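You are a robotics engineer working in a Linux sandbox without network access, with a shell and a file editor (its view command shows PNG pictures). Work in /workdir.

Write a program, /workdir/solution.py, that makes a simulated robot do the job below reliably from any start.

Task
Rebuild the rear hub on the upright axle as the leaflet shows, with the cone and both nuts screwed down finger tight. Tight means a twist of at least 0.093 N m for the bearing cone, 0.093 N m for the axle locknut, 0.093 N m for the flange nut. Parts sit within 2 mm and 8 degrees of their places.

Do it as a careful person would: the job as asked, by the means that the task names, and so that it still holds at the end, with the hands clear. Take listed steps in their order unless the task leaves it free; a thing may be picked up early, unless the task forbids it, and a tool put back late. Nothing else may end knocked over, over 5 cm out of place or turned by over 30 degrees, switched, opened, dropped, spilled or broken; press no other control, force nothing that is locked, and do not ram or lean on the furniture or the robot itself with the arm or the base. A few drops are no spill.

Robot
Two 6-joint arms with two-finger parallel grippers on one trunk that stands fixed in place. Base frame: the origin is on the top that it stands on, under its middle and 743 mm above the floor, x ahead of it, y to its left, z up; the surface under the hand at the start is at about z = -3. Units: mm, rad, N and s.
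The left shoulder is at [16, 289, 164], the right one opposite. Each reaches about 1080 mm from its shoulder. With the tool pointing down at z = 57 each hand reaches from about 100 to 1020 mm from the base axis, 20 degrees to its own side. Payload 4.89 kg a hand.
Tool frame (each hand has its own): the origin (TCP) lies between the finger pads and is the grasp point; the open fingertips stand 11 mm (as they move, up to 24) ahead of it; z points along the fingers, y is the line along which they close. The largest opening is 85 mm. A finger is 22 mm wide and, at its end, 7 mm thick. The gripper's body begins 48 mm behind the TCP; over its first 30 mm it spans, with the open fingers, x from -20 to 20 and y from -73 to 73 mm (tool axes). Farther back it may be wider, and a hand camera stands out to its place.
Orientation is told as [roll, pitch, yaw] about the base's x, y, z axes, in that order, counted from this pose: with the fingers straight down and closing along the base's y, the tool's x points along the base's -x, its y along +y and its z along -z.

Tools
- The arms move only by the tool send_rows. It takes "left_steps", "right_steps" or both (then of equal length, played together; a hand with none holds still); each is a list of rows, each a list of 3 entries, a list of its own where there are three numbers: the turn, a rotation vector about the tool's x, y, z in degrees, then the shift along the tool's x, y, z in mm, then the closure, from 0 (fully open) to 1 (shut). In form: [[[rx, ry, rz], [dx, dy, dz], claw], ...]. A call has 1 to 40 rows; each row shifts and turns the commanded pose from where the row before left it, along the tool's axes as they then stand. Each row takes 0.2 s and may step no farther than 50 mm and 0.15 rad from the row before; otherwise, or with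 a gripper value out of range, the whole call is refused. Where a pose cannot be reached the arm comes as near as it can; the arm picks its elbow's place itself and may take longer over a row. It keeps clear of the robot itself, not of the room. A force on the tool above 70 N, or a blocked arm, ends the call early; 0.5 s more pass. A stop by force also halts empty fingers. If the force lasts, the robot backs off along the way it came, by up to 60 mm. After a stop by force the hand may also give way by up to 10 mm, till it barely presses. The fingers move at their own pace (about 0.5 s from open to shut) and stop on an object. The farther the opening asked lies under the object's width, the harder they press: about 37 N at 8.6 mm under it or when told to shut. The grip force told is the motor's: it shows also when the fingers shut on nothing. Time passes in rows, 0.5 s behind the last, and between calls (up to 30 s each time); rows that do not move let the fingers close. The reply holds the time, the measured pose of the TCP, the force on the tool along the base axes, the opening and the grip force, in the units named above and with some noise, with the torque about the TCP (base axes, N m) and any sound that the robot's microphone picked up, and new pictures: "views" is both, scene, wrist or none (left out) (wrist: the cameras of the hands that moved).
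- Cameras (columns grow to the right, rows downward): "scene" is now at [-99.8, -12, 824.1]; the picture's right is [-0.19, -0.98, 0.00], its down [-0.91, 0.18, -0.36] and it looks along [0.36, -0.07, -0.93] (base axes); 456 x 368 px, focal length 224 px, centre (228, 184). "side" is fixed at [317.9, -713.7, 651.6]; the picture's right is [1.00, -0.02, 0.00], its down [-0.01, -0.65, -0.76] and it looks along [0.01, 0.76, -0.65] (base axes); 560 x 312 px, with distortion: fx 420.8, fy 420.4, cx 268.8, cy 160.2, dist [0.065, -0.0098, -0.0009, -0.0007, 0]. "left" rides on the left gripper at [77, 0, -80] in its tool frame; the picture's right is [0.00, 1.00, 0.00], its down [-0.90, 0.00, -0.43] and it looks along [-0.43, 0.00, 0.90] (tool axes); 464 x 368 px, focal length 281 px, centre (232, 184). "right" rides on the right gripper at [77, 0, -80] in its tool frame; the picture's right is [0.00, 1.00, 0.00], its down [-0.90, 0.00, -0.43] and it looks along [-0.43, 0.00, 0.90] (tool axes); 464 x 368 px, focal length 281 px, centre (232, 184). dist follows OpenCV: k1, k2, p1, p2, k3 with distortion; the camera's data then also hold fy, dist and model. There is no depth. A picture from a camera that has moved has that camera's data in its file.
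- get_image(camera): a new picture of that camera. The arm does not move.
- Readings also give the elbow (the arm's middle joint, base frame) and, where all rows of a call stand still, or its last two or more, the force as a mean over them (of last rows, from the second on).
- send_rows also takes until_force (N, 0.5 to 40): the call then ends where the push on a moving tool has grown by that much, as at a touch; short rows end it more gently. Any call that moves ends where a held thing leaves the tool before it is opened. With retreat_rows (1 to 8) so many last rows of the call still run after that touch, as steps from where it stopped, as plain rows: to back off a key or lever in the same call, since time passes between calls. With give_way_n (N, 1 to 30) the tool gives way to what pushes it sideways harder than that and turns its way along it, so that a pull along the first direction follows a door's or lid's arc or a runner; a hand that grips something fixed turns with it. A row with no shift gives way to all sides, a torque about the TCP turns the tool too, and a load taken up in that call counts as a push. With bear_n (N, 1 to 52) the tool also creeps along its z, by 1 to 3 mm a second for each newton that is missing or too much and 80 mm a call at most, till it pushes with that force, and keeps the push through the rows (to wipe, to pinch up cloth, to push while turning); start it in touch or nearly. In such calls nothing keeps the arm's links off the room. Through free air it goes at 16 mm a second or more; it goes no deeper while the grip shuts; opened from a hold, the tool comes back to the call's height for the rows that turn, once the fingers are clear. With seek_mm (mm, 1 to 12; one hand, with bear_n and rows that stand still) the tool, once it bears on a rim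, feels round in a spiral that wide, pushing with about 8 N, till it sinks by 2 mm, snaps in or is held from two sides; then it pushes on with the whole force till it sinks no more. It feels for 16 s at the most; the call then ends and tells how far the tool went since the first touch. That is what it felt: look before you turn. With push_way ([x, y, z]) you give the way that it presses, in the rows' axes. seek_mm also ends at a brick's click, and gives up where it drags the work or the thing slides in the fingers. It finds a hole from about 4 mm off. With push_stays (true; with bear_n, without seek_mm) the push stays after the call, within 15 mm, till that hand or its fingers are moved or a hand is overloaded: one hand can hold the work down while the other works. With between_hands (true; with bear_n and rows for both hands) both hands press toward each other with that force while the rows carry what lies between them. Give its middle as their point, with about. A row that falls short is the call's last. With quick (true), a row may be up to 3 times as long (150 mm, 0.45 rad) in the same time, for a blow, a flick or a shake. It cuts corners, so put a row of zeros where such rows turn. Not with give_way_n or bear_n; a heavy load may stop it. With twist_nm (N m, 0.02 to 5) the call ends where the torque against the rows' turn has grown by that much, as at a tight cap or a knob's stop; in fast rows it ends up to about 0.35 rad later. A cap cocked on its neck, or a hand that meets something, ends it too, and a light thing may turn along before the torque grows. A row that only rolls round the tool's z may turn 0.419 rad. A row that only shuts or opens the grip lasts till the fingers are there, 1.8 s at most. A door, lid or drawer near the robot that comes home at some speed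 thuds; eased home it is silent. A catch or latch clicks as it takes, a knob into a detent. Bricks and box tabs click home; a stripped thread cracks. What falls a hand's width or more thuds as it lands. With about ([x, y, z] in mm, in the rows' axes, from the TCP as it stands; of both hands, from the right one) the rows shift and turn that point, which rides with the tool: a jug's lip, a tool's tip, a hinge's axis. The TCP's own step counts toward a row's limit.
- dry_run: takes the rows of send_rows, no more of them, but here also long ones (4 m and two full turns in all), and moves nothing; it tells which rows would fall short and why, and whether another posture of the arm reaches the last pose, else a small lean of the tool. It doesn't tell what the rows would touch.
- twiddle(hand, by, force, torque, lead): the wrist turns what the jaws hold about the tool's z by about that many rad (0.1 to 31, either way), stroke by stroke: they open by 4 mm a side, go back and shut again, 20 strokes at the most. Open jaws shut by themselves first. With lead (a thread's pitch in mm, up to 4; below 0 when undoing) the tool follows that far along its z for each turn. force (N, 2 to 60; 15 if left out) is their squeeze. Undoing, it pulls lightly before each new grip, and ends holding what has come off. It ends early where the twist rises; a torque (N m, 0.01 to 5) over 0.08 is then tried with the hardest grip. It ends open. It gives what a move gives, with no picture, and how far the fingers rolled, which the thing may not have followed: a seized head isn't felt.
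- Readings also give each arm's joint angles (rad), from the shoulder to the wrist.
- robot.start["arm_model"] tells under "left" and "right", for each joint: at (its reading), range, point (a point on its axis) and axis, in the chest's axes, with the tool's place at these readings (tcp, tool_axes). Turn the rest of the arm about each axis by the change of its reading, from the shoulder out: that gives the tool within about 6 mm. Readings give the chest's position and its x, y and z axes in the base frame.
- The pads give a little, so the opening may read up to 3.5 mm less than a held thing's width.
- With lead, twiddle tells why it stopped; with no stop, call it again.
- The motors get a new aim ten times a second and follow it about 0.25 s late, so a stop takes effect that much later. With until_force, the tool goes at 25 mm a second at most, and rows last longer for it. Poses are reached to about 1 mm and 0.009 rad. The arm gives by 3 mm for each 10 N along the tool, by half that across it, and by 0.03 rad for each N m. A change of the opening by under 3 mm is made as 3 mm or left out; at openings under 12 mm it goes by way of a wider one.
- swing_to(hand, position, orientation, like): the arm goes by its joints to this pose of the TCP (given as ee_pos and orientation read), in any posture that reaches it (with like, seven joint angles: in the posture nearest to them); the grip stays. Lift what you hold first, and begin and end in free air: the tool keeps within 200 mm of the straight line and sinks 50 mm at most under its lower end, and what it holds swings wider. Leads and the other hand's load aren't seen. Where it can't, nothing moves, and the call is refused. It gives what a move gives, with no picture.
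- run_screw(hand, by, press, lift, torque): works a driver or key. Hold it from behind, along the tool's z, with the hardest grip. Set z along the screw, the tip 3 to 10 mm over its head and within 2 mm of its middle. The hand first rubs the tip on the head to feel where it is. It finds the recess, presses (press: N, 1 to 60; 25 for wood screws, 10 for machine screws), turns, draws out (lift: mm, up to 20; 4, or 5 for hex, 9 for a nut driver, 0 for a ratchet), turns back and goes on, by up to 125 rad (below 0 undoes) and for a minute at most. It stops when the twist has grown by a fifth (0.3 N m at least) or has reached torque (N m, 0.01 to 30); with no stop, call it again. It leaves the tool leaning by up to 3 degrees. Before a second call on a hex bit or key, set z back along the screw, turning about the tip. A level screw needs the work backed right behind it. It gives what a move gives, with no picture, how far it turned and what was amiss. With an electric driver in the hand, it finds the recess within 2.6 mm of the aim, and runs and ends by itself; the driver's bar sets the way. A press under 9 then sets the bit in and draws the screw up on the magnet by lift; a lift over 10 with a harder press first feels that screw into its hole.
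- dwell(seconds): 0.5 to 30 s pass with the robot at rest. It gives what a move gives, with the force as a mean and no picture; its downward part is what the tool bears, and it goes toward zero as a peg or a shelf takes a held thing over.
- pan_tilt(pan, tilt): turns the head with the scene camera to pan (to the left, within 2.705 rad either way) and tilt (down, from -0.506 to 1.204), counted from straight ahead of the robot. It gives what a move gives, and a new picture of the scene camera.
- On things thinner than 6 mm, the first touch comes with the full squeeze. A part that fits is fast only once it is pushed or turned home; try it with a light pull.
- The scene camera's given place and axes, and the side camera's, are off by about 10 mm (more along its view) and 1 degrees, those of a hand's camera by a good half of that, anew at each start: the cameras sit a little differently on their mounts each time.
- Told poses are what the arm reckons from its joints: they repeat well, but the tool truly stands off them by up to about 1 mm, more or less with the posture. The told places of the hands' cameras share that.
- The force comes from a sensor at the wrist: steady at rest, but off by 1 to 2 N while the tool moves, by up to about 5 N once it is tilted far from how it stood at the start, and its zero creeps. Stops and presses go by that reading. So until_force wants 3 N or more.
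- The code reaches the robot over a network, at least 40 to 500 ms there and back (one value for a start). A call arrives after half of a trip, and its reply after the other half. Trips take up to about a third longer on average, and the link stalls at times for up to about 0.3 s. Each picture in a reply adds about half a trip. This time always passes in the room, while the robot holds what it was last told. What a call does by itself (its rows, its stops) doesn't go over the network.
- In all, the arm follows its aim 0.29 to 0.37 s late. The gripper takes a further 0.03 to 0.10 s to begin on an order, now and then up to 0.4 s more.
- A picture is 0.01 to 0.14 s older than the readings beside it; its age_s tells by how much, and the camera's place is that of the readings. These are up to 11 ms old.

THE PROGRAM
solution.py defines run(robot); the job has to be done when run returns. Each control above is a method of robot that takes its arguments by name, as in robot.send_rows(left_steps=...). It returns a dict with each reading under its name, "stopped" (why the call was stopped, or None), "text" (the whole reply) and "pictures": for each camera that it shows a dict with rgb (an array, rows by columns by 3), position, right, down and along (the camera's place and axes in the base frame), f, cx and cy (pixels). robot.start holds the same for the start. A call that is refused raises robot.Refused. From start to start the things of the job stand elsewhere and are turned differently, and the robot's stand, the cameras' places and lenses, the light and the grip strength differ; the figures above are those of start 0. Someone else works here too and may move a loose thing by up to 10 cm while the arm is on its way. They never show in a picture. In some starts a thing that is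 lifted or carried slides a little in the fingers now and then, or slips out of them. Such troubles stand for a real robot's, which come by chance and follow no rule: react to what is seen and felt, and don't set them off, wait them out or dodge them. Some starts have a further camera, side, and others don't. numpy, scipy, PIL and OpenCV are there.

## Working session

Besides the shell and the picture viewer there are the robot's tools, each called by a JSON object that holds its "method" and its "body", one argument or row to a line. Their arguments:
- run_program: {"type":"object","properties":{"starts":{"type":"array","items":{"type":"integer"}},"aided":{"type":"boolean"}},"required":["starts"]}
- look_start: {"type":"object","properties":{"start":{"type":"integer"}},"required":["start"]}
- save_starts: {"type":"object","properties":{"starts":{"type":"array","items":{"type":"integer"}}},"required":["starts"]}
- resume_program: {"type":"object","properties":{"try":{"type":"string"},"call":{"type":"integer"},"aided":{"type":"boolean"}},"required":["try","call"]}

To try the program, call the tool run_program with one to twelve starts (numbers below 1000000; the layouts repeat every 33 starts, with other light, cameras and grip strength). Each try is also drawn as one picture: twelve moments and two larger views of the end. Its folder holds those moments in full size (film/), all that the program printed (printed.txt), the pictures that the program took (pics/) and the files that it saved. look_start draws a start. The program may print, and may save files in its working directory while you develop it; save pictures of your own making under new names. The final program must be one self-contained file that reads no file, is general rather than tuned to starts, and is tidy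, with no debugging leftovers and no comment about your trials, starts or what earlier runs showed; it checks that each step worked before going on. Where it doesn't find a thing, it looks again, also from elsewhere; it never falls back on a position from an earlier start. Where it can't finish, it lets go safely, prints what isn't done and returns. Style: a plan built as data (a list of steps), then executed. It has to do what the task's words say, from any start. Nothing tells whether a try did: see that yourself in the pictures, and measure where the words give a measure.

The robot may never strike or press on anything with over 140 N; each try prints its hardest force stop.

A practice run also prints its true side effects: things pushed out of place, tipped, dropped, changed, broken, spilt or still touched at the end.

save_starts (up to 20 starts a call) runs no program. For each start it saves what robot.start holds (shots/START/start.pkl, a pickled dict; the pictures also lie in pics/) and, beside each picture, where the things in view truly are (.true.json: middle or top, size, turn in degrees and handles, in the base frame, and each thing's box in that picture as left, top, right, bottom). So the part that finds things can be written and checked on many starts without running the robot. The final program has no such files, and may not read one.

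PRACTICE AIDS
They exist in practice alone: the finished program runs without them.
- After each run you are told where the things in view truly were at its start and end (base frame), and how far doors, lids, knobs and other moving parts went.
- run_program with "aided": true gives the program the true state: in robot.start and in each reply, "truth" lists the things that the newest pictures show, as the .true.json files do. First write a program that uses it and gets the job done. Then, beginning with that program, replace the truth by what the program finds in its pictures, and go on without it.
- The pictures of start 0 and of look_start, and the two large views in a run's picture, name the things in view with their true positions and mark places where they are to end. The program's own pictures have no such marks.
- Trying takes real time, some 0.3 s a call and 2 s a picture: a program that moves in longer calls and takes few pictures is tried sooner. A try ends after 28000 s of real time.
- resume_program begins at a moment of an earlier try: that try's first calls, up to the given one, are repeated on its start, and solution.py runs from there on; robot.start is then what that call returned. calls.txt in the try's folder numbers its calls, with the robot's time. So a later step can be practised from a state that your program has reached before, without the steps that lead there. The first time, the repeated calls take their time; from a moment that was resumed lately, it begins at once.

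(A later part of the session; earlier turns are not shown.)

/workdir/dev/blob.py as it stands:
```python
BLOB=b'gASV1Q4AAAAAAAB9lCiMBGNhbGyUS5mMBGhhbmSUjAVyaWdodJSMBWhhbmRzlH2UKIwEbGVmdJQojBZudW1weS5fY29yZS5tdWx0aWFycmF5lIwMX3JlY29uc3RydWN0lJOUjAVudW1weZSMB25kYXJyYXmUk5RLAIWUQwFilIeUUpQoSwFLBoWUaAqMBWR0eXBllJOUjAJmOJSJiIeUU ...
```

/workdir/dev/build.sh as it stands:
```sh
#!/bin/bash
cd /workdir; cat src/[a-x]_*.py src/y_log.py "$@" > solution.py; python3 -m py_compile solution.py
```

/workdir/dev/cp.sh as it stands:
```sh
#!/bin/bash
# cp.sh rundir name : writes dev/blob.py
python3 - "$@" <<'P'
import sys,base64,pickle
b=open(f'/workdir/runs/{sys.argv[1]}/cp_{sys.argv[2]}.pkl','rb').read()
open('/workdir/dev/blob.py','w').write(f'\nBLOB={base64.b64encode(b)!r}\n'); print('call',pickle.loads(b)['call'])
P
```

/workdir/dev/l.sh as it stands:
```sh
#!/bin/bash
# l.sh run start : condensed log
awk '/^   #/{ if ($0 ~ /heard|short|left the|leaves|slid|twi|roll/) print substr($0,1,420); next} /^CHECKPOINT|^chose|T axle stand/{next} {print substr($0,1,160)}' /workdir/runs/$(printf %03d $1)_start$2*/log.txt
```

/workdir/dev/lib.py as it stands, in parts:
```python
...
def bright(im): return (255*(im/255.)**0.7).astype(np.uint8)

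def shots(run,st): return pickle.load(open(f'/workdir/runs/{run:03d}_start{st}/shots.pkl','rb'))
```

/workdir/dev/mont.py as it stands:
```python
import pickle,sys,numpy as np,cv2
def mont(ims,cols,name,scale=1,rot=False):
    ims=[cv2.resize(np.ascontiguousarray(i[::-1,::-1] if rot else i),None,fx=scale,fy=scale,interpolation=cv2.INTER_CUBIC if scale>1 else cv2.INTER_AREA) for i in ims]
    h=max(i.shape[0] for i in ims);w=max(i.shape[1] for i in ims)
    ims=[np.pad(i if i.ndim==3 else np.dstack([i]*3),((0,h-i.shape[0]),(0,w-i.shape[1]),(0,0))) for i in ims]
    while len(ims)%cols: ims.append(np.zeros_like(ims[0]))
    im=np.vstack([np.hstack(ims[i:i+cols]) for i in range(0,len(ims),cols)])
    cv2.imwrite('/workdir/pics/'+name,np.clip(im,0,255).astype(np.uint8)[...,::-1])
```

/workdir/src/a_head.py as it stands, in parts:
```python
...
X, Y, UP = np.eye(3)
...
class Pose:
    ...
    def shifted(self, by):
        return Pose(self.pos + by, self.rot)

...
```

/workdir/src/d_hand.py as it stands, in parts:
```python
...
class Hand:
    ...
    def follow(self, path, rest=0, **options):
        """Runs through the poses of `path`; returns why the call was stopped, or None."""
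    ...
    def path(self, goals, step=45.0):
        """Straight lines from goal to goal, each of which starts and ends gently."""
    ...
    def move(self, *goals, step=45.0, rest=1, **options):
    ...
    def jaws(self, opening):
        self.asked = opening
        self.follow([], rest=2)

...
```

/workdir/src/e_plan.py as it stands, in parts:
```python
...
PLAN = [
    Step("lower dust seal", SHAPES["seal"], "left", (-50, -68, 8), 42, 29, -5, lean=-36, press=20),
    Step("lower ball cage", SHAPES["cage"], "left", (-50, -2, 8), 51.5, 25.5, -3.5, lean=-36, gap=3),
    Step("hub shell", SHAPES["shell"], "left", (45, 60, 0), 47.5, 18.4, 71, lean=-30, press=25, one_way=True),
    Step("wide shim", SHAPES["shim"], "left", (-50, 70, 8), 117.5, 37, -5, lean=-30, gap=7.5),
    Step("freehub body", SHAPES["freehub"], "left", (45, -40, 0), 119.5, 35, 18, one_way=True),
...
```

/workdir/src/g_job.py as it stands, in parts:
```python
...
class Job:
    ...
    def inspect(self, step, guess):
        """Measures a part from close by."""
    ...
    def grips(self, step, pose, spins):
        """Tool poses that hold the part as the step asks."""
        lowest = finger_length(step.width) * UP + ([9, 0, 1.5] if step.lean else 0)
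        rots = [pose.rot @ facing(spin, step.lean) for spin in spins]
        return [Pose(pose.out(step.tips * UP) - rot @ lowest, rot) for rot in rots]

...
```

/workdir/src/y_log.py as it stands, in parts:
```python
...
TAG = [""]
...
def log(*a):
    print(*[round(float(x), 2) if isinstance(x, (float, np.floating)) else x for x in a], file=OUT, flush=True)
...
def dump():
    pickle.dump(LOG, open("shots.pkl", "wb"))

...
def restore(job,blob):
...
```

{"method": "resume_program", "body": {
  "try": "014_start5",
  "call": 153,
  "aided": true
}}

```text
start 5: the program crashed; ended at 605 s after 58 calls; force stops 0; side effects: wh board is still touched; picture: runs/015_start5/film.png
truly, at the start (base frame, mm): hub shell middle [397.0, 200.0, 48.0], turned -101.0 degrees; freehub body middle [163.0, 106.0, 17.0], turned 68.0 degrees; wide shim middle [305.0, 228.0, 17.0], turned -101.0 degrees; ball cage middle [291.0, 157.0, 19.0], turned -101.0 degrees; dust seal middle [279.0, 93.0, 19.0], turned -101.0 degrees; ball cage middle [336.0, -203.0, 19.0], turned -99.0 degrees; dust seal middle [315.0, -337.0, 19.0], turned -99.0 degrees; axle spacer middle [277.0, -193.0, 20.0], turned -99.0 degrees; thin washer middle [266.0, -260.0, 17.0], turned -99.0 degrees; thin washer middle [256.0, -328.0, 17.0], turned -99.0 degrees; serrated washer middle [207.0, -251.0, 17.0], turned -99.0 degrees; bearing cone middle [160.0, -133.0, 8.0], turned 121.0 degrees; axle locknut middle [218.0, -184.0, 19.0], turned -99.0 degrees; flange nut middle [197.0, -318.0, 22.0], turned -99.0 degrees; hub leaflet middle [565.0, -63.0, 132.0], turned -97.0 degrees; nut board middle [266.0, -260.0, 9.0], turned -99.0 degrees
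truly, at the end (base frame, mm): hub shell middle [297.0, -60.0, 86.0], turned 134.0 degrees; freehub body middle [297.0, -60.0, 136.0], turned 65.0 degrees; dust seal middle [298.0, -60.0, 157.0], turned -105.0 degrees; axle spacer middle [297.0, -60.0, 170.0], turned -105.0 degrees; thin washer middle [266.0, -256.0, 16.0], turned -120.0 degrees; thin washer middle [256.0, -327.0, 17.0], turned -99.0 degrees; serrated washer middle [207.0, -251.0, 17.0], turned -99.0 degrees; bearing cone middle [297.0, -60.0, 157.0], turned 61.0 degrees; axle locknut middle [218.0, -184.0, 19.0], turned -99.0 degrees; flange nut middle [197.0, -318.0, 22.0], turned -99.0 degrees; nut board middle [266.0, -260.0, 9.0], turned -99.0 degrees; axle stand middle [297.0, -60.0, 100.0], turned -100.0 degrees; club jersey middle [323.0, -563.0, 34.0], its own corners (two of the hem, then the upper outer ends) [[244.0, -544.0, 1.0], [322.0, -539.0, 0.0], [321.0, -662.0, 0.0], [276.0, -480.0, 2.0]], the middle of its top edge [404.0, -631.0, 1.0], 17% lying open; hub leaflet middle [565.0, -63.0, 132.0], turned -97.0 degrees; shell board middle [341.0, 150.0, 9.0], turned -101.0 degrees
Traceback (most recent call last):
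  File "solution.py", line 892, in run
    held=job.take(step,pose)
  File "solution.py", line 756, in take
    view = hand.look()
  File "solution.py", line 820, in _logged_look
    v = _look(self, *goals, **k)
  File "solution.py", line 537, in look
    self.move(*goals, rest=2, views="wrist", **options)
    ~~~~~~~~~^^^^^^^^^^^^^^^^^^^^^^^^^^^^^^^^^^^^^^^^^^
  File "solution.py", line 521, in move
    raise Trouble(f"the {self.name} hand did not get to its place: {stopped}")
<run_path>.Trouble: the right hand did not get to its place: stopped in row 2 (right hand): the held thing left the tool; the commanded pose is now the measured one
```

```bash
cd /workdir; dev/l.sh 15 5 | grep -v "T freehub\|T wide\|T ball\|^err"
```

```text
===== bearing cone
bites 154.65
   T bearing cone [ -0.76   1.01 161.75] 0 120.0 [153.75 170.75]
   # 157 r 417.2 [297.6 -60.7 185.4] F [-0.5 -0.1 -0.1] Tz -0.01 o 25.5 0.0 fingers rolled: 6.004 strokes: 4
   T bearing cone [ -0.76   1.01 160.75] 0 138.0 [152.75 169.75]
   # 159 r 479.6 [297.7 -60.9 182.5] F [ 0.  -0.3  0.1] Tz -0.01 o 25.5 0.1 fingers rolled: 17.977 strokes: 7
   T bearing cone [ -0.76   1.01 158.75] 0 -173.0 [149.75 166.75]
   # 161 r 513.2 [297.9 -60.5 182.1] F [-0.4 -0.2 -0.3] Tz -0.01 o 25.5 0.0 fingers rolled: 3.176 strokes: 4 stopped: the twist at the wrist rose to the torque asked for
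   T bearing cone [ -0.76   1.01 157.75] 0 61.0 [148.75 166.75]
   T bearing cone [ -0.76   1.01 157.75] 0 61.0 [148.75 166.75]
===== upper dust seal
part [ 314.82 -337.62   16.82] [-0.24  0.34  0.75] 0.65
held [ 0.   -0.06 23.88] 30.0
in hand [-0.12 -0.02  0.  ] 0.46
axle again [ 1.68 -0.22  0.  ] 0.24
enter False [ 0.42  0.13 -5.03]
down True [0.32 0.48 0.37]
   T dust seal [  0.24   1.01 157.75] 0 -105.0 [154.75 159.75]
   T bearing cone [ -0.76   1.01 157.75] 0 61.0 [148.75 166.75]
===== axle spacer
part [ 277.58 -193.76   16.35] [0.15 0.38 0.28] 0.67
held [-0.31 -0.3  24.85] 16.0
in hand [-0.11  0.04 -0.  ] 0.73
axle again [-0.22  0.21  0.  ] 0.41
enter False [-0.23  0.11 -4.7 ]
down False [-0.03  0.11 -2.1 ]
   T dust seal [  0.24   1.01 157.75] 0 -105.0 [154.75 159.75]
   T axle spacer [ -0.76   1.01 170.75] 0 -105.0 [166.75 174.75]
   T bearing cone [ -0.76   1.01 157.75] 0 61.0 [148.75 166.75]
===== first thin washer
part [ 267.08 -260.34   16.32] [0.45 0.94 0.25] 0.58
   # 211 r 604.5 [ 267.6 -260.    40.4] F [ 0.  -0.4  0.5] Tz -0.02 o 9.5 0.1 stopped in row 2 (right hand): the held thing left the tool; the commanded pose is now the measured one
```

```bash
cd /workdir && tail -9 runs/015_start5/log.txt | cut -c1-200; cd dev; cat > t9.py <<'E'
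from lib import *
S=shots(15,5); ims=[]
for tag,idx in (('bearing cone',(0,3)),('upper dust seal',(-2,)),('axle spacer',(3,-2)),('first thin washer',(-1,))):
    s=[x for x in S if x['tag']==tag]
    ims+=[bright(s[i]['pic']['rgb'])[150:320,140:324] for i in idx]
f=sorted(glob.glob('/workdir/runs/015_start5/pics/*right.png'))[-1]
ims.append(bright(cv2.imread(f)[150:320,140:324,::-1]))
mont(ims,4,'f1.png',2.2,True)
E
python3 t9.py
```

```text
chose 0.0 0.3 0.3
   # 206 r 597.6 [ 267.1 -286.2   68.4] F [-0.2 -0.3 -0.3] Tz 0.0 o 85.2 0.1
   # 207 r 599.3 [ 267.4 -236.8   68. ] F [-0.2 -0.2 -0.3] Tz -0.01 o 85.2 0.2
part [ 267.08 -260.34   16.32] [0.45 0.94 0.25] 0.58
   # 208 dry True [ 267.08 -260.34   38.82] 5.86
chose 5.86 0.3 0.3
   # 209 r 601.2 [ 267.5 -260.2   52.3] F [-0.6  0.  -0.2] Tz -0.01 o 28.8 0.1
   # 210 r 602.9 [ 267.7 -260.    39. ] F [-0.6 -0.1 -0.5] Tz -0.01 o 28.8 0.0
   # 211 r 604.5 [ 267.6 -260.    40.4] F [ 0.  -0.4  0.5] Tz -0.02 o 9.5 0.1 stopped in row 2 (right hand): the held thing left the tool; the commanded pose is now the measured one
```

View /workdir/pics/f1.png

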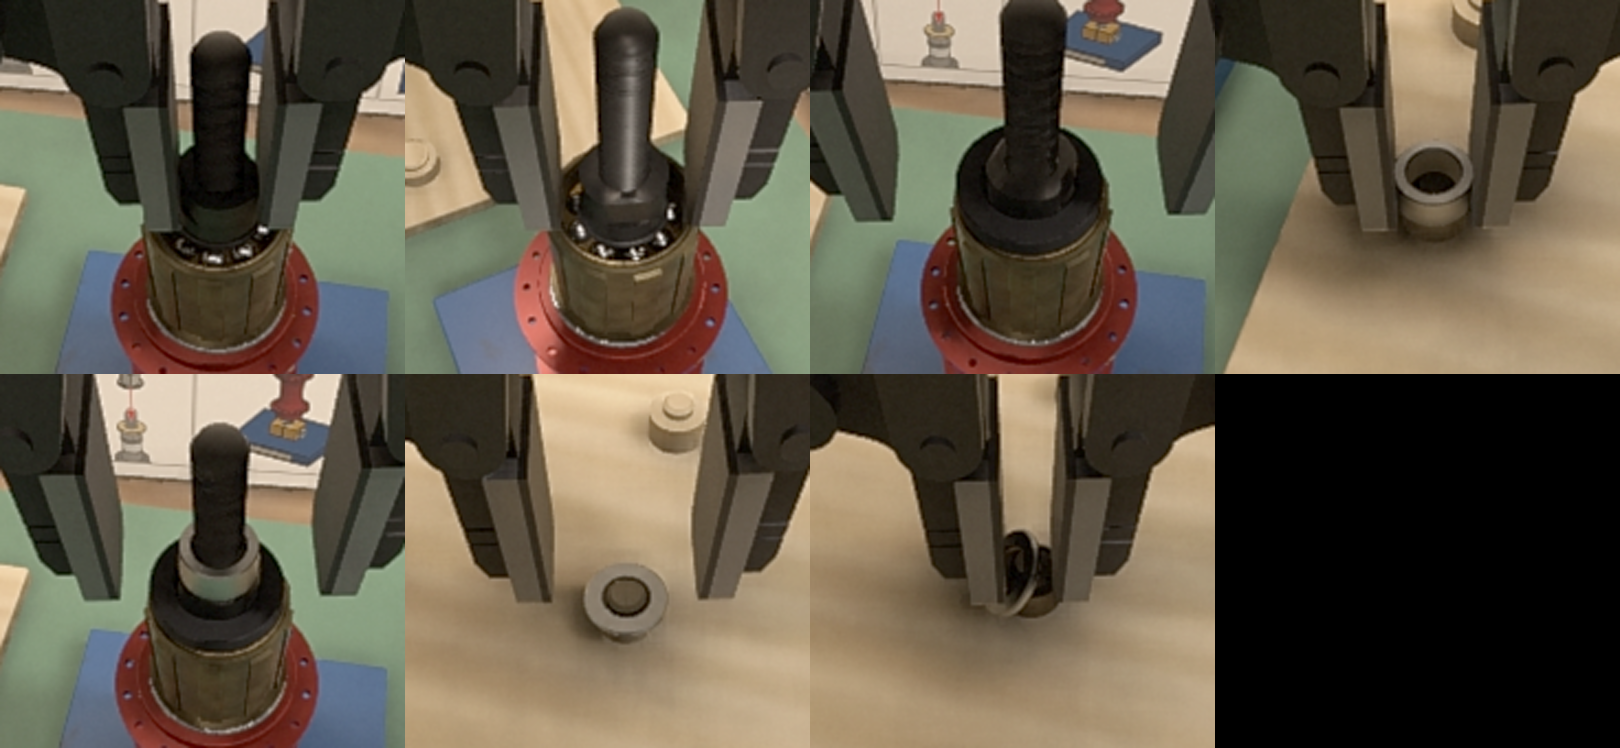

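```bash
cd /workdir && dev/cp.sh 015_start5 9; cat > dev/e6.py <<'E'

def run(robot):
  try:
    job=Job(robot); restore(job,BLOB); h=job.hand
    for i,spin,tests in ((9,0,((-5,0.5),(-5,1.5),(-3,1.5),(-1.5,1.5),(-5,3),(-5,8))),(10,22,((-4,0.5),(-4,1.5),(-2,1.5),(-4,3),(-4,8))),(12,0,((-3,1.5),(-3,4),(-3,8)))):
        step=PLAN[i]; TAG[0]=step.name; log('=====',step.name)
        pose=job.inspect(step,job.bench.places[step]).pose
        for tips,under in tests:
            g=job.grips(step,pose,[spin])[0].shifted(UP*(tips-step.tips))
            h.asked=step.width+8; h.move(g.shifted(UP*10),g,step=12)
            h.asked=step.width-under; s=h.follow([],rest=4); o=h.opening,h.squeeze
            s=s or h.follow(h.path([g.shifted(UP*1.5)]),rest=12,views='wrist')
            T=min(h.reply['truth'],key=lambda t:np.linalg.norm(t['centre']-pose.pos))
            log('test',tips,under,o,h.opening,h.squeeze,T['centre'],T['tilt'],s)
            h.jaws(step.width+8)
            if s or T['tilt']>10: break
        h.move(h.aim.shifted(UP*30))
  finally: dump()
E
dev/build.sh dev/blob.py dev/e6.py
```

```text
call 204
```

{"method": "resume_program", "body": {
  "try": "015_start5",
  "call": 204,
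  "aided": true
}}

```text
start 5: the program crashed; ended at 679 s after 34 calls; force stops 0; side effects: none; picture: runs/016_start5/film.png
truly, at the start (base frame, mm): hub shell middle [397.0, 200.0, 48.0], turned -101.0 degrees; freehub body middle [163.0, 106.0, 17.0], turned 68.0 degrees; wide shim middle [305.0, 228.0, 17.0], turned -101.0 degrees; ball cage middle [291.0, 157.0, 19.0], turned -101.0 degrees; dust seal middle [279.0, 93.0, 19.0], turned -101.0 degrees; ball cage middle [336.0, -203.0, 19.0], turned -99.0 degrees; dust seal middle [315.0, -337.0, 19.0], turned -99.0 degrees; axle spacer middle [277.0, -193.0, 20.0], turned -99.0 degrees; thin washer middle [266.0, -260.0, 17.0], turned -99.0 degrees; thin washer middle [256.0, -328.0, 17.0], turned -99.0 degrees; serrated washer middle [207.0, -251.0, 17.0], turned -99.0 degrees; bearing cone middle [160.0, -133.0, 8.0], turned 121.0 degrees; axle locknut middle [218.0, -184.0, 19.0], turned -99.0 degrees; flange nut middle [197.0, -318.0, 22.0], turned -99.0 degrees; hub leaflet middle [565.0, -63.0, 132.0], turned -97.0 degrees; nut board middle [266.0, -260.0, 9.0], turned -99.0 degrees
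truly, at the end (base frame, mm): hub shell middle [297.0, -60.0, 86.0], turned 134.0 degrees; freehub body middle [297.0, -60.0, 136.0], turned 65.0 degrees; ball cage middle [297.0, -60.0, 148.0], turned -112.0 degrees; dust seal middle [298.0, -60.0, 157.0], turned -105.0 degrees; axle spacer middle [297.0, -60.0, 170.0], turned -105.0 degrees; thin washer middle [267.0, -260.0, 17.0], turned -99.0 degrees; thin washer middle [256.0, -328.0, 17.0], turned -99.0 degrees; serrated washer middle [207.0, -251.0, 17.0], turned -99.0 degrees; axle locknut middle [218.0, -184.0, 19.0], turned -99.0 degrees; flange nut middle [197.0, -318.0, 22.0], turned -99.0 degrees; nut board middle [266.0, -260.0, 9.0], turned -99.0 degrees; axle stand middle [297.0, -60.0, 100.0], turned -100.0 degrees; club jersey middle [323.0, -563.0, 34.0], its own corners (two of the hem, then the upper outer ends) [[244.0, -544.0, 1.0], [322.0, -539.0, 0.0], [321.0, -662.0, 0.0], [276.0, -480.0, 2.0]], the middle of its top edge [404.0, -631.0, 1.0], 17% lying open; hub leaflet middle [565.0, -63.0, 132.0], turned -97.0 degrees
Traceback (most recent call last):
  File "solution.py", line 881, in run
    h.asked=step.width+8; h.move(g.shifted(UP*10),g,step=12)
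                          ~~~~~~^^^^^^^^^^^^^^^^^^^^^^^^^^^^
  File "solution.py", line 521, in move
    raise Trouble(f"the {self.name} hand did not get to its place: {stopped}")
<run_path>.Trouble: the right hand did not get to its place: fell short
```

```bash
cd /workdir; tail -3 runs/015_start5/calls.txt; dev/l.sh 16 5
```

```text
209 601.2 s send_rows
210 602.9 s send_rows
211 604.5 s send_rows
===== first thin washer
part [ 266.72 -260.59   16.48] [0.09 0.69 0.4 ] 0.63
test -5 0.5 (17.2, 0.9) 17.2 1.9 [267.0, -260.0, 19.0] 1 None
test -5 1.5 (17.2, 3.7) 17.2 4.8 [267.0, -260.0, 19.0] 0 None
test -3 1.5 (17.2, 1.6) 17.2 2.7 [267.0, -260.0, 19.0] 0 None
test -1.5 1.5 (17.2, 2.6) 17.2 2.3 [267.0, -260.0, 18.0] 1 None
test -5 3 (17.2, 5.3) 17.2 5.7 [267.0, -260.0, 18.0] 0 None
test -5 8 (17.2, 14.5) 17.2 15.1 [267.0, -260.0, 19.0] 1 None
===== second thin washer
part [ 256.25 -327.58   16.38] [0.43 0.84 0.31] 0.65
   # 238 r 678.7 [ 249.7 -310.9   62. ] F [-0.2  0.3 -0.3] Tz 0.0 o 25.2 0.0 right hand out of reach, approached as far as the arm can: row 2 (row 2: the arm would meet the robot's body; short by 3.0 mm and 0.017 rad)
```

```bash
cd /workdir && ls && ls src dev runs && cat src/a_head.py src/b_shapes.py
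```

```text
__pycache__
dev
pics
runs
shots
solution.py
src
start0
tab.py
dev:
ba.py
base.py
blob.py
build.sh
cp.sh
e1.py
e2.py
e3.py
e4.py
e5.py
e6.py
l.sh
lib.py
mont.py
prof.py
sub.py
t1.py
t2.py
t3.py
t4.py
t5.py
t6.py
t7.py
t8.py
t9.py
vis0.py

runs:
002_start1
004_start5
005_start5
006_start9
007_start9
008_start9
009_start5
010_start0
010_start22
010_start26
010_start27
010_start7
011_start21
011_start4
011_start5
012_start4
012_start5
013_start21
013_start4
013_start5
014_start5
015_start5
016_start5

src:
a_head.py
b_shapes.py
c_vision.py
d_hand.py
e_plan.py
f_bench.py
g_job.py
y_log.py
"""Rebuilds a bicycle rear hub on its upright axle, in the order of the leaflet."""
from dataclasses import dataclass, field

import cv2
import numpy as np
from scipy import ndimage
from scipy.optimize import least_squares
from scipy.spatial.transform import Rotation

# ---------------------------------------------------------------- geometry

X, Y, UP = np.eye(3)
TOOL_DOWN = np.diag([-1.0, 1.0, -1.0])


def unit(v):
    return v / np.maximum(np.linalg.norm(v, axis=-1, keepdims=True), 1e-9)


def turn(rotvec):
    return cv2.Rodrigues(np.array(rotvec, float))[0]


def rotvec_of(rot):
    return Rotation.from_matrix(rot).as_rotvec()


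def about(axis, degrees):
    return turn(axis * np.radians(degrees))


def heading(v):
    return np.degrees(np.arctan2(v[1], v[0]))


def wrap(degrees, period=360.0):
    return (degrees + period / 2) % period - period / 2


def flat(v):
    return v * [1.0, 1.0, 0.0]


def at_height(p, z):
    return np.array([p[0], p[1], z], float)


def facing(yaw, lean=0.0):
    """Tool axes with the fingers down; a positive lean lifts the camera's side."""
    return about(UP, yaw) @ about(Y, lean) @ TOOL_DOWN


@dataclass
class Pose:
    pos: np.ndarray
    rot: np.ndarray = field(default_factory=lambda: np.eye(3))

    def __matmul__(self, other):
        return Pose(self.out(other.pos), self.rot @ other.rot)

    def out(self, points):
        return np.asarray(points) @ self.rot.T + self.pos

    def into(self, points):
        return (points - self.pos) @ self.rot

    def inverse(self):
        return Pose(-self.pos @ self.rot, self.rot.T)

    def shifted(self, by):
        return Pose(self.pos + by, self.rot)

    @property
    def axis(self):
        return self.rot[:, 2]

    @property
    def yaw(self):
        return heading(self.rot[:, 0])

    @property
    def tilt(self):
        return np.degrees(np.arccos(np.clip(self.rot[2, 2], -1, 1)))


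# ---------------------------------------------------------------- shapes


class Wire:
    """Straight edges, each given by its two ends."""

    centre = np.zeros(3)

    def __init__(self, edges, per_edge):
        a, b = np.array(edges, float).transpose(1, 0, 2)
        share = np.linspace(0.1, 0.9, per_edge)[:, None, None]
        self.points = (a + share * (b - a)).reshape(-1, 3)
        self.tangents = np.tile(unit(b - a), (per_edge, 1))

    def outline(self, eye):
        return self.points, self.tangents


class Slab(Wire):
    """The top of a rectangular plate, whose edges are eased by a millimetre."""

    def __init__(self, half_x, half_y, height):
        self.half, self.height = np.array([half_x, half_y]), height
        corners = [(half_x * i, half_y * j, -1) for i, j in ((1, 1), (-1, 1), (-1, -1), (1, -1))]
        super().__init__(list(zip(corners, corners[1:] + corners[:1])), 30)


class Solid:
    """A turned part, given by its section: (radius, height) up the outside, then down the bore.

    Radii equal to `flats` are half the width across a hexagon.
    """

    def __init__(self, outside, bore, flats=None):
        self.outside, self.flats = np.array(outside, float), flats
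        self.section = np.array(outside + bore, float)
        self.radius, self.height = self.outside.max(0)
        self.centre = UP * self.height / 2
        self.filled = np.zeros((int(self.height * 5) + 4, int(self.radius * 5) + 4), np.uint8)
        cv2.fillPoly(self.filled, [np.round(self.section * 5 + [0, 1]).astype(np.int32)], 1)
        self.filled = cv2.erode(self.filled, np.ones((3, 3)))
        rims = [self.rim(r, h) for r, h in self.section if r > 0]
        self.rims = [np.vstack(column) for column in zip(*rims)]

    def rim(self, radius, height):
        count = 6 * int(np.clip(radius * 0.8, 4, 10))
        angle = (np.arange(count) + 0.5) * 2 * np.pi / count
        normal = np.round(angle * 3 / np.pi) * np.pi / 3 if radius == self.flats else angle
        reach = radius / np.cos(angle - normal)
        return (np.c_[reach * np.cos(angle), reach * np.sin(angle), np.full(count, height)],
                np.c_[-np.sin(normal), np.cos(normal), np.zeros(count)])

    def flanks(self, eye):
        """The lines along which the outer walls turn away from the eye."""
        away, bearing = max(np.hypot(eye[0], eye[1]), 1e-6), np.arctan2(eye[1], eye[0])
        for (r0, h0), (r1, h1) in zip(self.outside, self.outside[1:]):
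            if h1 - h0 < 2.5:
                continue
            cosine = (r0 + (r1 - r0) * (eye[2] - h0) / (h1 - h0)) / away
            if abs(cosine) >= 1:
                continue
            count = int(min((h1 - h0) * away / np.linalg.norm(eye), 30)) + 1
            for angle in bearing + np.arccos(cosine) * np.array([1, -1]):
                scale = 1.0
                if r0 == r1 == self.flats:
                    angle, scale = (np.floor(angle * 3 / np.pi) + 0.5) * np.pi / 3, 2 / np.sqrt(3)
                out = scale * np.array([np.cos(angle), np.sin(angle), 0])
                a, b = r0 * out + h0 * UP, r1 * out + h1 * UP
                yield a + (np.arange(count)[:, None] + 0.5) / count * (b - a), np.tile(unit(b - a), (count, 1))

    def hides(self, points, eye):
        reach = np.geomspace(0.3, 2 * self.radius + self.height, 36)
        ray = points[:, None] + unit(eye - points)[:, None] * reach[:, None]
        row = np.clip(np.round(ray[..., 2] * 5 + 1), 0, self.filled.shape[0] - 1).astype(int)
        col = np.clip(np.round(np.hypot(ray[..., 0], ray[..., 1]) * 5), 0, self.filled.shape[1] - 1).astype(int)
        return self.filled[row, col].any(1)

    def outline(self, eye):
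        points, tangents = (np.vstack(column) for column in zip(self.rims, *self.flanks(eye)))
        seen = ~self.hides(points, eye)
        return points[seen], tangents[seen]


def ring(radius, bore, height, flats=None):
    return Solid([(radius, 0), (radius, height)], [(bore, height), (bore, 0)], flats)


BOARD = Slab(90, 100, 9.0)
PLATE = Slab(60, 70, 16.0)
LEAFLET = (134.0, 210.0, 266.0)  # how far its top leans back, half its width, its height
AXLE_HEIGHT = 201.0
AXLE_END = Solid([(4.75, 0), (4.75, 59.3), (4.05, 60)], [(0, 60), (0, 0)])
FINGERTIPS = Wire([edge for s in (1, -1) for edge in (
    [(8, 44 * s, 11), (8, 50 * s, 11)], [(7, 42.8 * s, 11), (-6, 42.8 * s, 11)])], 10)

SHAPES = dict(
    seal=ring(14.5, 9.0, 5.0),
    cage=Solid([(10, 0), (13, 2.8), (7.6, 6.2)], [(6.8, 6.2), (6.8, 0)]),
    shell=Solid([(22, 0), (22, 6), (28.5, 6), (28.5, 9), (16, 16), (16, 54), (28.5, 61), (28.5, 64), (22, 64), (22, 70), (9.2, 70), (9.2, 80)], [(5.3, 80), (5.3, 10), (14, 10), (14, 0)]),
    shim=ring(18.5, 10.0, 1.8),
    freehub=Solid([(17.5, 0), (17.5, 36)], [(14, 36), (14, 30), (5.3, 30), (5.3, 8), (9.7, 8), (9.7, 0)]),
    cone=Solid([(6, 0), (7.5, 3.3), (9.5, 3.5), (8.5, 4.6), (8.5, 17.6)], [(4.8, 17.6), (4.8, 0)]),
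    spacer=ring(7.5, 5.3, 8.0),
    washer=ring(8.5, 5.0, 1.8),
    locknut=ring(8.5, 4.8, 6.0, flats=8.5),
    serrated=ring(11.5, 5.0, 2.5),
    flange=Solid([(10, 0), (10, 1.6), (7.5, 2.2), (7.5, 11)], [(4.8, 11), (4.8, 0)], flats=7.5),
)
```

```bash
cd /workdir && cat src/c_vision.py
```

```text
# ---------------------------------------------------------------- pictures

OPEN = 85.0

# A hand camera's right, down and along in the tool's axes, as the robot tells them.
TOLD_CAMERA_AXES = Rotation.from_matrix(
    [[0.0019, -0.9027, -0.4302], [1.0, 0.00145, 0.0014], [-0.00065, -0.4302, 0.9027]]).as_matrix()


def finger_length(opening):
    """How far the fingertips stand ahead of the TCP."""
    return float(np.interp(opening, [0, 17, 25, 40, 60, 72, 85], [24, 24, 23.6, 22.3, 18.8, 15.5, 11]))


def sample(image, pixels, order=cv2.INTER_LINEAR):
    pixels = pixels.astype(np.float32)
    return cv2.remap(image, pixels[..., 0], pixels[..., 1], order, borderMode=cv2.BORDER_REPLICATE)


class View:
    """One picture of a hand camera. `mount` is the correction of its told place (mm, mrad)."""

    def __init__(self, picture, tcp, opening, mount):
        axes = Rotation.from_matrix(np.array([picture[k] for k in ("right", "down", "along")]).T).as_matrix()
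        self.tool = Pose(tcp, axes @ TOLD_CAMERA_AXES.T)
        self.told = Pose(self.tool.out([76.3, -0.6, -80]), axes)
        self.focal, self.middle = picture["f"], np.array([picture["cx"], picture["cy"]]) - 0.5
        self.rgb = np.asarray(picture["rgb"], np.float32)
        self.remount(mount)
        self.clear = self.not_fingers(opening)
        smooth = cv2.GaussianBlur(self.rgb, (0, 0), 0.6)
        self.dx, self.dy = (cv2.Scharr(smooth, -1, *way, scale=1 / 32) for way in ((1, 0), (0, 1)))
        xx, yy, xy = (self.dx ** 2).sum(2), (self.dy ** 2).sum(2), (self.dx * self.dy).sum(2)
        self.grain = float(np.sqrt(np.median(xx + yy))) + 0.3
        self.flow = np.dstack([xx - yy, 2 * xy]) * (self.clear / (xx + yy + (3 * self.grain) ** 2))[..., None]

    def remount(self, mount):
        self.camera = self.told @ Pose(mount[:3], turn(mount[3:] / 1000))

    def not_fingers(self, opening):
        clear = np.zeros(self.rgb.shape[:2], np.float32)
        clear[2:-2, 2:-2] = 1
        tip, inner = finger_length(opening) - 2, opening / 2
        for xs, ys, zs in (((-12, 12), (inner - 0.7, inner + 9), (tip - 40, tip)),
                           ((-9, 9), (inner, inner + 18), (tip - 40, tip - 3)),
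                           ((-21, 21), (min(inner, 12), 76), (-48, tip - 36))):
            for side in (1, -1):
                box = self.project(self.tool.out([(x, side * y, z) for x in xs for y in ys for z in zs]))
                cv2.fillConvexPoly(clear, cv2.convexHull(np.round(box).astype(np.int32)), 0)
        return clear

    def project(self, points):
        local = self.camera.into(points)
        return local[..., :2] / np.maximum(local[..., 2:], 1.0) * self.focal + self.middle

    def onto(self, pixels, z):
        slope = (np.asarray(pixels) - self.middle) / self.focal
        ray = np.concatenate([slope, np.ones_like(slope[..., :1])], -1) @ self.camera.rot.T
        return self.camera.pos + ray * (z - self.camera.pos[2]) / np.minimum(ray[..., 2:], -1e-3)

    def trace(self, shape, pose):
        """The shape's visible edge points, with their pixels and their normals in the picture."""
        points, tangents = shape.outline(pose.into(self.camera.pos))
        pixels = self.project(pose.out(points))
        along = unit(self.project(pose.out(points + 0.05 * tangents)) - pixels)
        return points, pixels, along[:, ::-1] * [1, -1]

    def snap(self, shape, pose, reach, anywhere=False):
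        """Edge points of the shape, the picture's edges near them, their normals, and how many were sought."""
        points, pixels, normals = self.trace(shape, pose)
        if not anywhere:
            seen = sample(self.clear, pixels[None])[0] > 0.99
            points, pixels, normals = points[seen], pixels[seen], normals[seen]
        if not len(points):
            return points, pixels, normals, 0
        steps = np.arange(-reach - 0.5, reach + 0.51, 0.5)
        line = pixels[:, None] + steps[:, None] * normals[:, None]
        dx, dy = (sample(image, line, cv2.INTER_CUBIC) for image in (self.dx, self.dy))
        nx, ny = normals.T[..., None, None]
        across, along = np.linalg.norm(dx * nx + dy * ny, axis=2), np.linalg.norm(dy * nx - dx * ny, axis=2)
        before, here, after = across[:, :-2], across[:, 1:-1], across[:, 2:]
        peak = (here >= before) & (here > after) & (here > 1.5 * self.grain) & (here > 2 * along[:, 1:-1])
        best = (peak * np.sqrt(here) * np.exp(-(steps[1:-1] / reach) ** 2)).argmax(1)
        before, here, after, found = (a[np.arange(len(best)), best] for a in (before, here, after, peak))
        offset = steps[best + 1] + 0.25 * (before - after) / np.minimum(before - 2 * here + after, -1e-6)
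        return points[found], (pixels + offset[:, None] * normals)[found], normals[found], len(points)

    def agreement(self, shape, pose, places):
        """How well the picture's edges run along the shape's, for the shape shifted to each place."""
        _, pixels, normals = self.trace(shape, pose)
        middle = pose.out(shape.centre)
        shifts = self.project(middle + places - pose.pos) - self.project(middle)
        flow = sample(self.flow, pixels + shifts[:, None])
        wanted = np.c_[normals[:, 0] ** 2 - normals[:, 1] ** 2, 2 * normals[:, 0] * normals[:, 1]]
        return flow.reshape(len(places), -1) @ wanted.ravel().astype(np.float32) / len(pixels)

    def finger_contrast(self, shifts):
        """How much darker the open fingertips are than what lies beside them, if shifted in the tool's axes."""
        points = FINGERTIPS.points
        outward = np.where(np.abs(FINGERTIPS.tangents[:, 1:2]) > 0.5, UP, -Y * np.sign(points[:, 1:2]))
        grey = np.log(self.rgb.mean(2) + 8)
        inside, outside = (sample(grey, self.project(self.tool.out(points + way * outward + shifts[:, None])))
                           for way in (-0.8, 0.8))
        return np.minimum(outside - inside, 0.8).mean(1)


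@dataclass
class Fit:
    pose: Pose
    match: float


def best_of(fits):
    return max(fits, key=lambda fit: fit.match)


def grid(reach, step, a=X, b=Y):
    ticks = np.arange(-round(reach / step), round(reach / step) + 1) * step
    return (ticks[:, None, None] * a + ticks[None, :, None] * b).reshape(-1, 3)


def slide(views, shape, pose, shifts):
    """The best of the shifted poses."""
    score = np.mean([view.agreement(shape, pose, pose.pos + shifts) for view in views], 0)
    return Fit(pose.shifted(shifts[score.argmax()]), float(score.max()))


def refine(views, shape, pose, slack, frame=np.eye(3), reaches=(3, 2, 1.5, 1.5)):
    """Pulls a shape onto the pictures' edges; the match is the share of its outline that lies on one.

    `slack` tells how far the pose may be off along and about the axes of `frame` (mm, degrees).
    """
    scale = np.r_[slack[:3], np.radians(slack[3:])]
    middle = pose.out(shape.centre)

    def moved(x):
        rot = turn(frame @ (x * scale)[3:]) @ pose.rot
        return Pose(middle + frame @ (x * scale)[:3] - rot @ shape.centre, rot)

    def misses(x):
        now = moved(x)
        return np.concatenate([((edges - view.project(now.out(points))) * normals).sum(1)
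                               for view, (points, edges, normals, _) in zip(views, snapped)])

    x = np.zeros(6)
    for reach in reaches:
        snapped = [view.snap(shape, moved(x), reach) for view in views]
        miss = misses(x)
        slope = np.array([(miss - misses(x + 1e-3 * way)) / 1e-3 for way in np.eye(6)])
        for _ in range(3):
            weight = 1 / (1 + (miss / (0.3 * reach)) ** 2)
            step = np.linalg.solve(slope * weight @ slope.T + np.eye(6), slope * weight @ miss - x)
            x, miss = x + step, miss - step @ slope
    sought = sum(entry[3] for entry in snapped)
    return Fit(moved(x), float(np.exp(-miss ** 2).sum() / max(sought, 30)))


def find_slab(view, slab, table, shade):
    """Where a plate lies that has more of `shade` than what is around it, or None."""
    step, ticks = 3.0, np.arange(-150, 151)
    half = np.round(slab.half / step).astype(int)
    image, middle = shade(cv2.GaussianBlur(view.rgb, (0, 0), 1.0) + 4), view.onto(view.middle * [1, 0.7], table + slab.height)
    best = Fit(None, 0.08)
    for yaw in range(-42, 43, 3):
        rot = about(UP, yaw)
        places = middle + step * (ticks[:, None, None] * rot[:, 0] + ticks[None, :, None] * rot[:, 1])
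        pixels = view.project(places)
        top, clear = sample(image, pixels), ndimage.minimum_filter(sample(view.clear, pixels), 5)
        sides = []
        for axis in (0, 1):
            rise = np.clip(np.roll(top, -2, axis) - np.roll(top, 2, axis), -0.4, 0.4) * clear
            rise = ndimage.uniform_filter1d(rise, 2 * half[1 - axis], 1 - axis)
            sides += [np.roll(rise, half[axis], axis), -np.roll(rise, -half[axis], axis)]
        score = np.sort(sides, 0)[:3].mean(0)
        if score.max() > best.match:
            best = Fit(Pose(places.reshape(-1, 3)[score.argmax()], rot), score.max())
    return best


def find_leaflet(view, near):
    """The middle of the leaflet's lower edge; it stands somewhere ahead of `near`."""
    (depth, half, height), share = LEAFLET, np.linspace(0.05, 0.95, 10)[:, None]
    rise = np.array([depth, 0, height]) / 2
    edge = np.vstack([share * s * half * Y + 4 * UP for s in (1, -1)] + [share * rise + s * half * Y for s in (1, -1)])
    inward = 7 * np.repeat([unit(rise), unit(rise), -Y, Y], len(share), 0)
    white = np.log(cv2.GaussianBlur(view.rgb[..., 2], (0, 0), 1.5) + 4)
    places, fits = near + 130 * X + grid(160, 5), []
    for yaw in range(-24, 25, 2):
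        inside, outside = (view.project(places[:, None] + (edge + s * inward) @ about(UP, yaw).T) for s in (1, -1))
        step = np.clip(sample(white, inside) - sample(white, outside), -0.4, 0.4)
        score = (step * sample(view.clear, inside) * sample(view.clear, outside)).mean(1)
        fits.append(Fit(Pose(places[score.argmax()], about(UP, yaw)), score.max()))
    return best_of(fits)


def paleness(rgb):
    return np.log(rgb[..., 0])


def blueness(rgb):
    return np.log(rgb[..., 2] / rgb[..., 1])


def calibrate(views, board, anchor=1.0):
    """The camera's true seat on the hand and the board's pose, from the board's edges and the fingertips."""
    shifts = grid(16, 0.6, Y, np.array([0.77, 0, 0.64]))
    tips = max((Fit(shifts[score.argmax()] + depth, score.max())
                for depth in np.arange(-27, 28, 1.5)[:, None] * [-0.6, 0, 0.8]
                for score in [sum(view.finger_contrast(shifts + depth) for view in views)]), key=lambda fit: fit.match)
    x = np.r_[-tips.pose @ TOLD_CAMERA_AXES, 0, 0, 0, board.pos, board.yaw]

    def apply(x):
        for view in views:
            view.remount(x[:6])
        return Pose(x[6:9], about(UP, x[9]))

    def misses(x):
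        board = apply(x)
        return np.concatenate([x[:6] / 20] + [
            weight * ((edges - view.project(pose.out(points))) * normals).sum(1)
            for view, pair in zip(views, snapped)
            for weight, pose, (points, edges, normals, _) in zip((1, anchor), (board, view.tool), pair)])

    for reach in (10, 5, 2.5, 2):
        board = apply(x)
        snapped = [(view.snap(BOARD, board, reach), view.snap(FINGERTIPS, view.tool, 2.5, True)) for view in views]
        x = least_squares(misses, x, loss="cauchy", f_scale=reach / 6).x
    return x[:6], refine(views, BOARD, apply(x), np.zeros(6), reaches=(2,))
```

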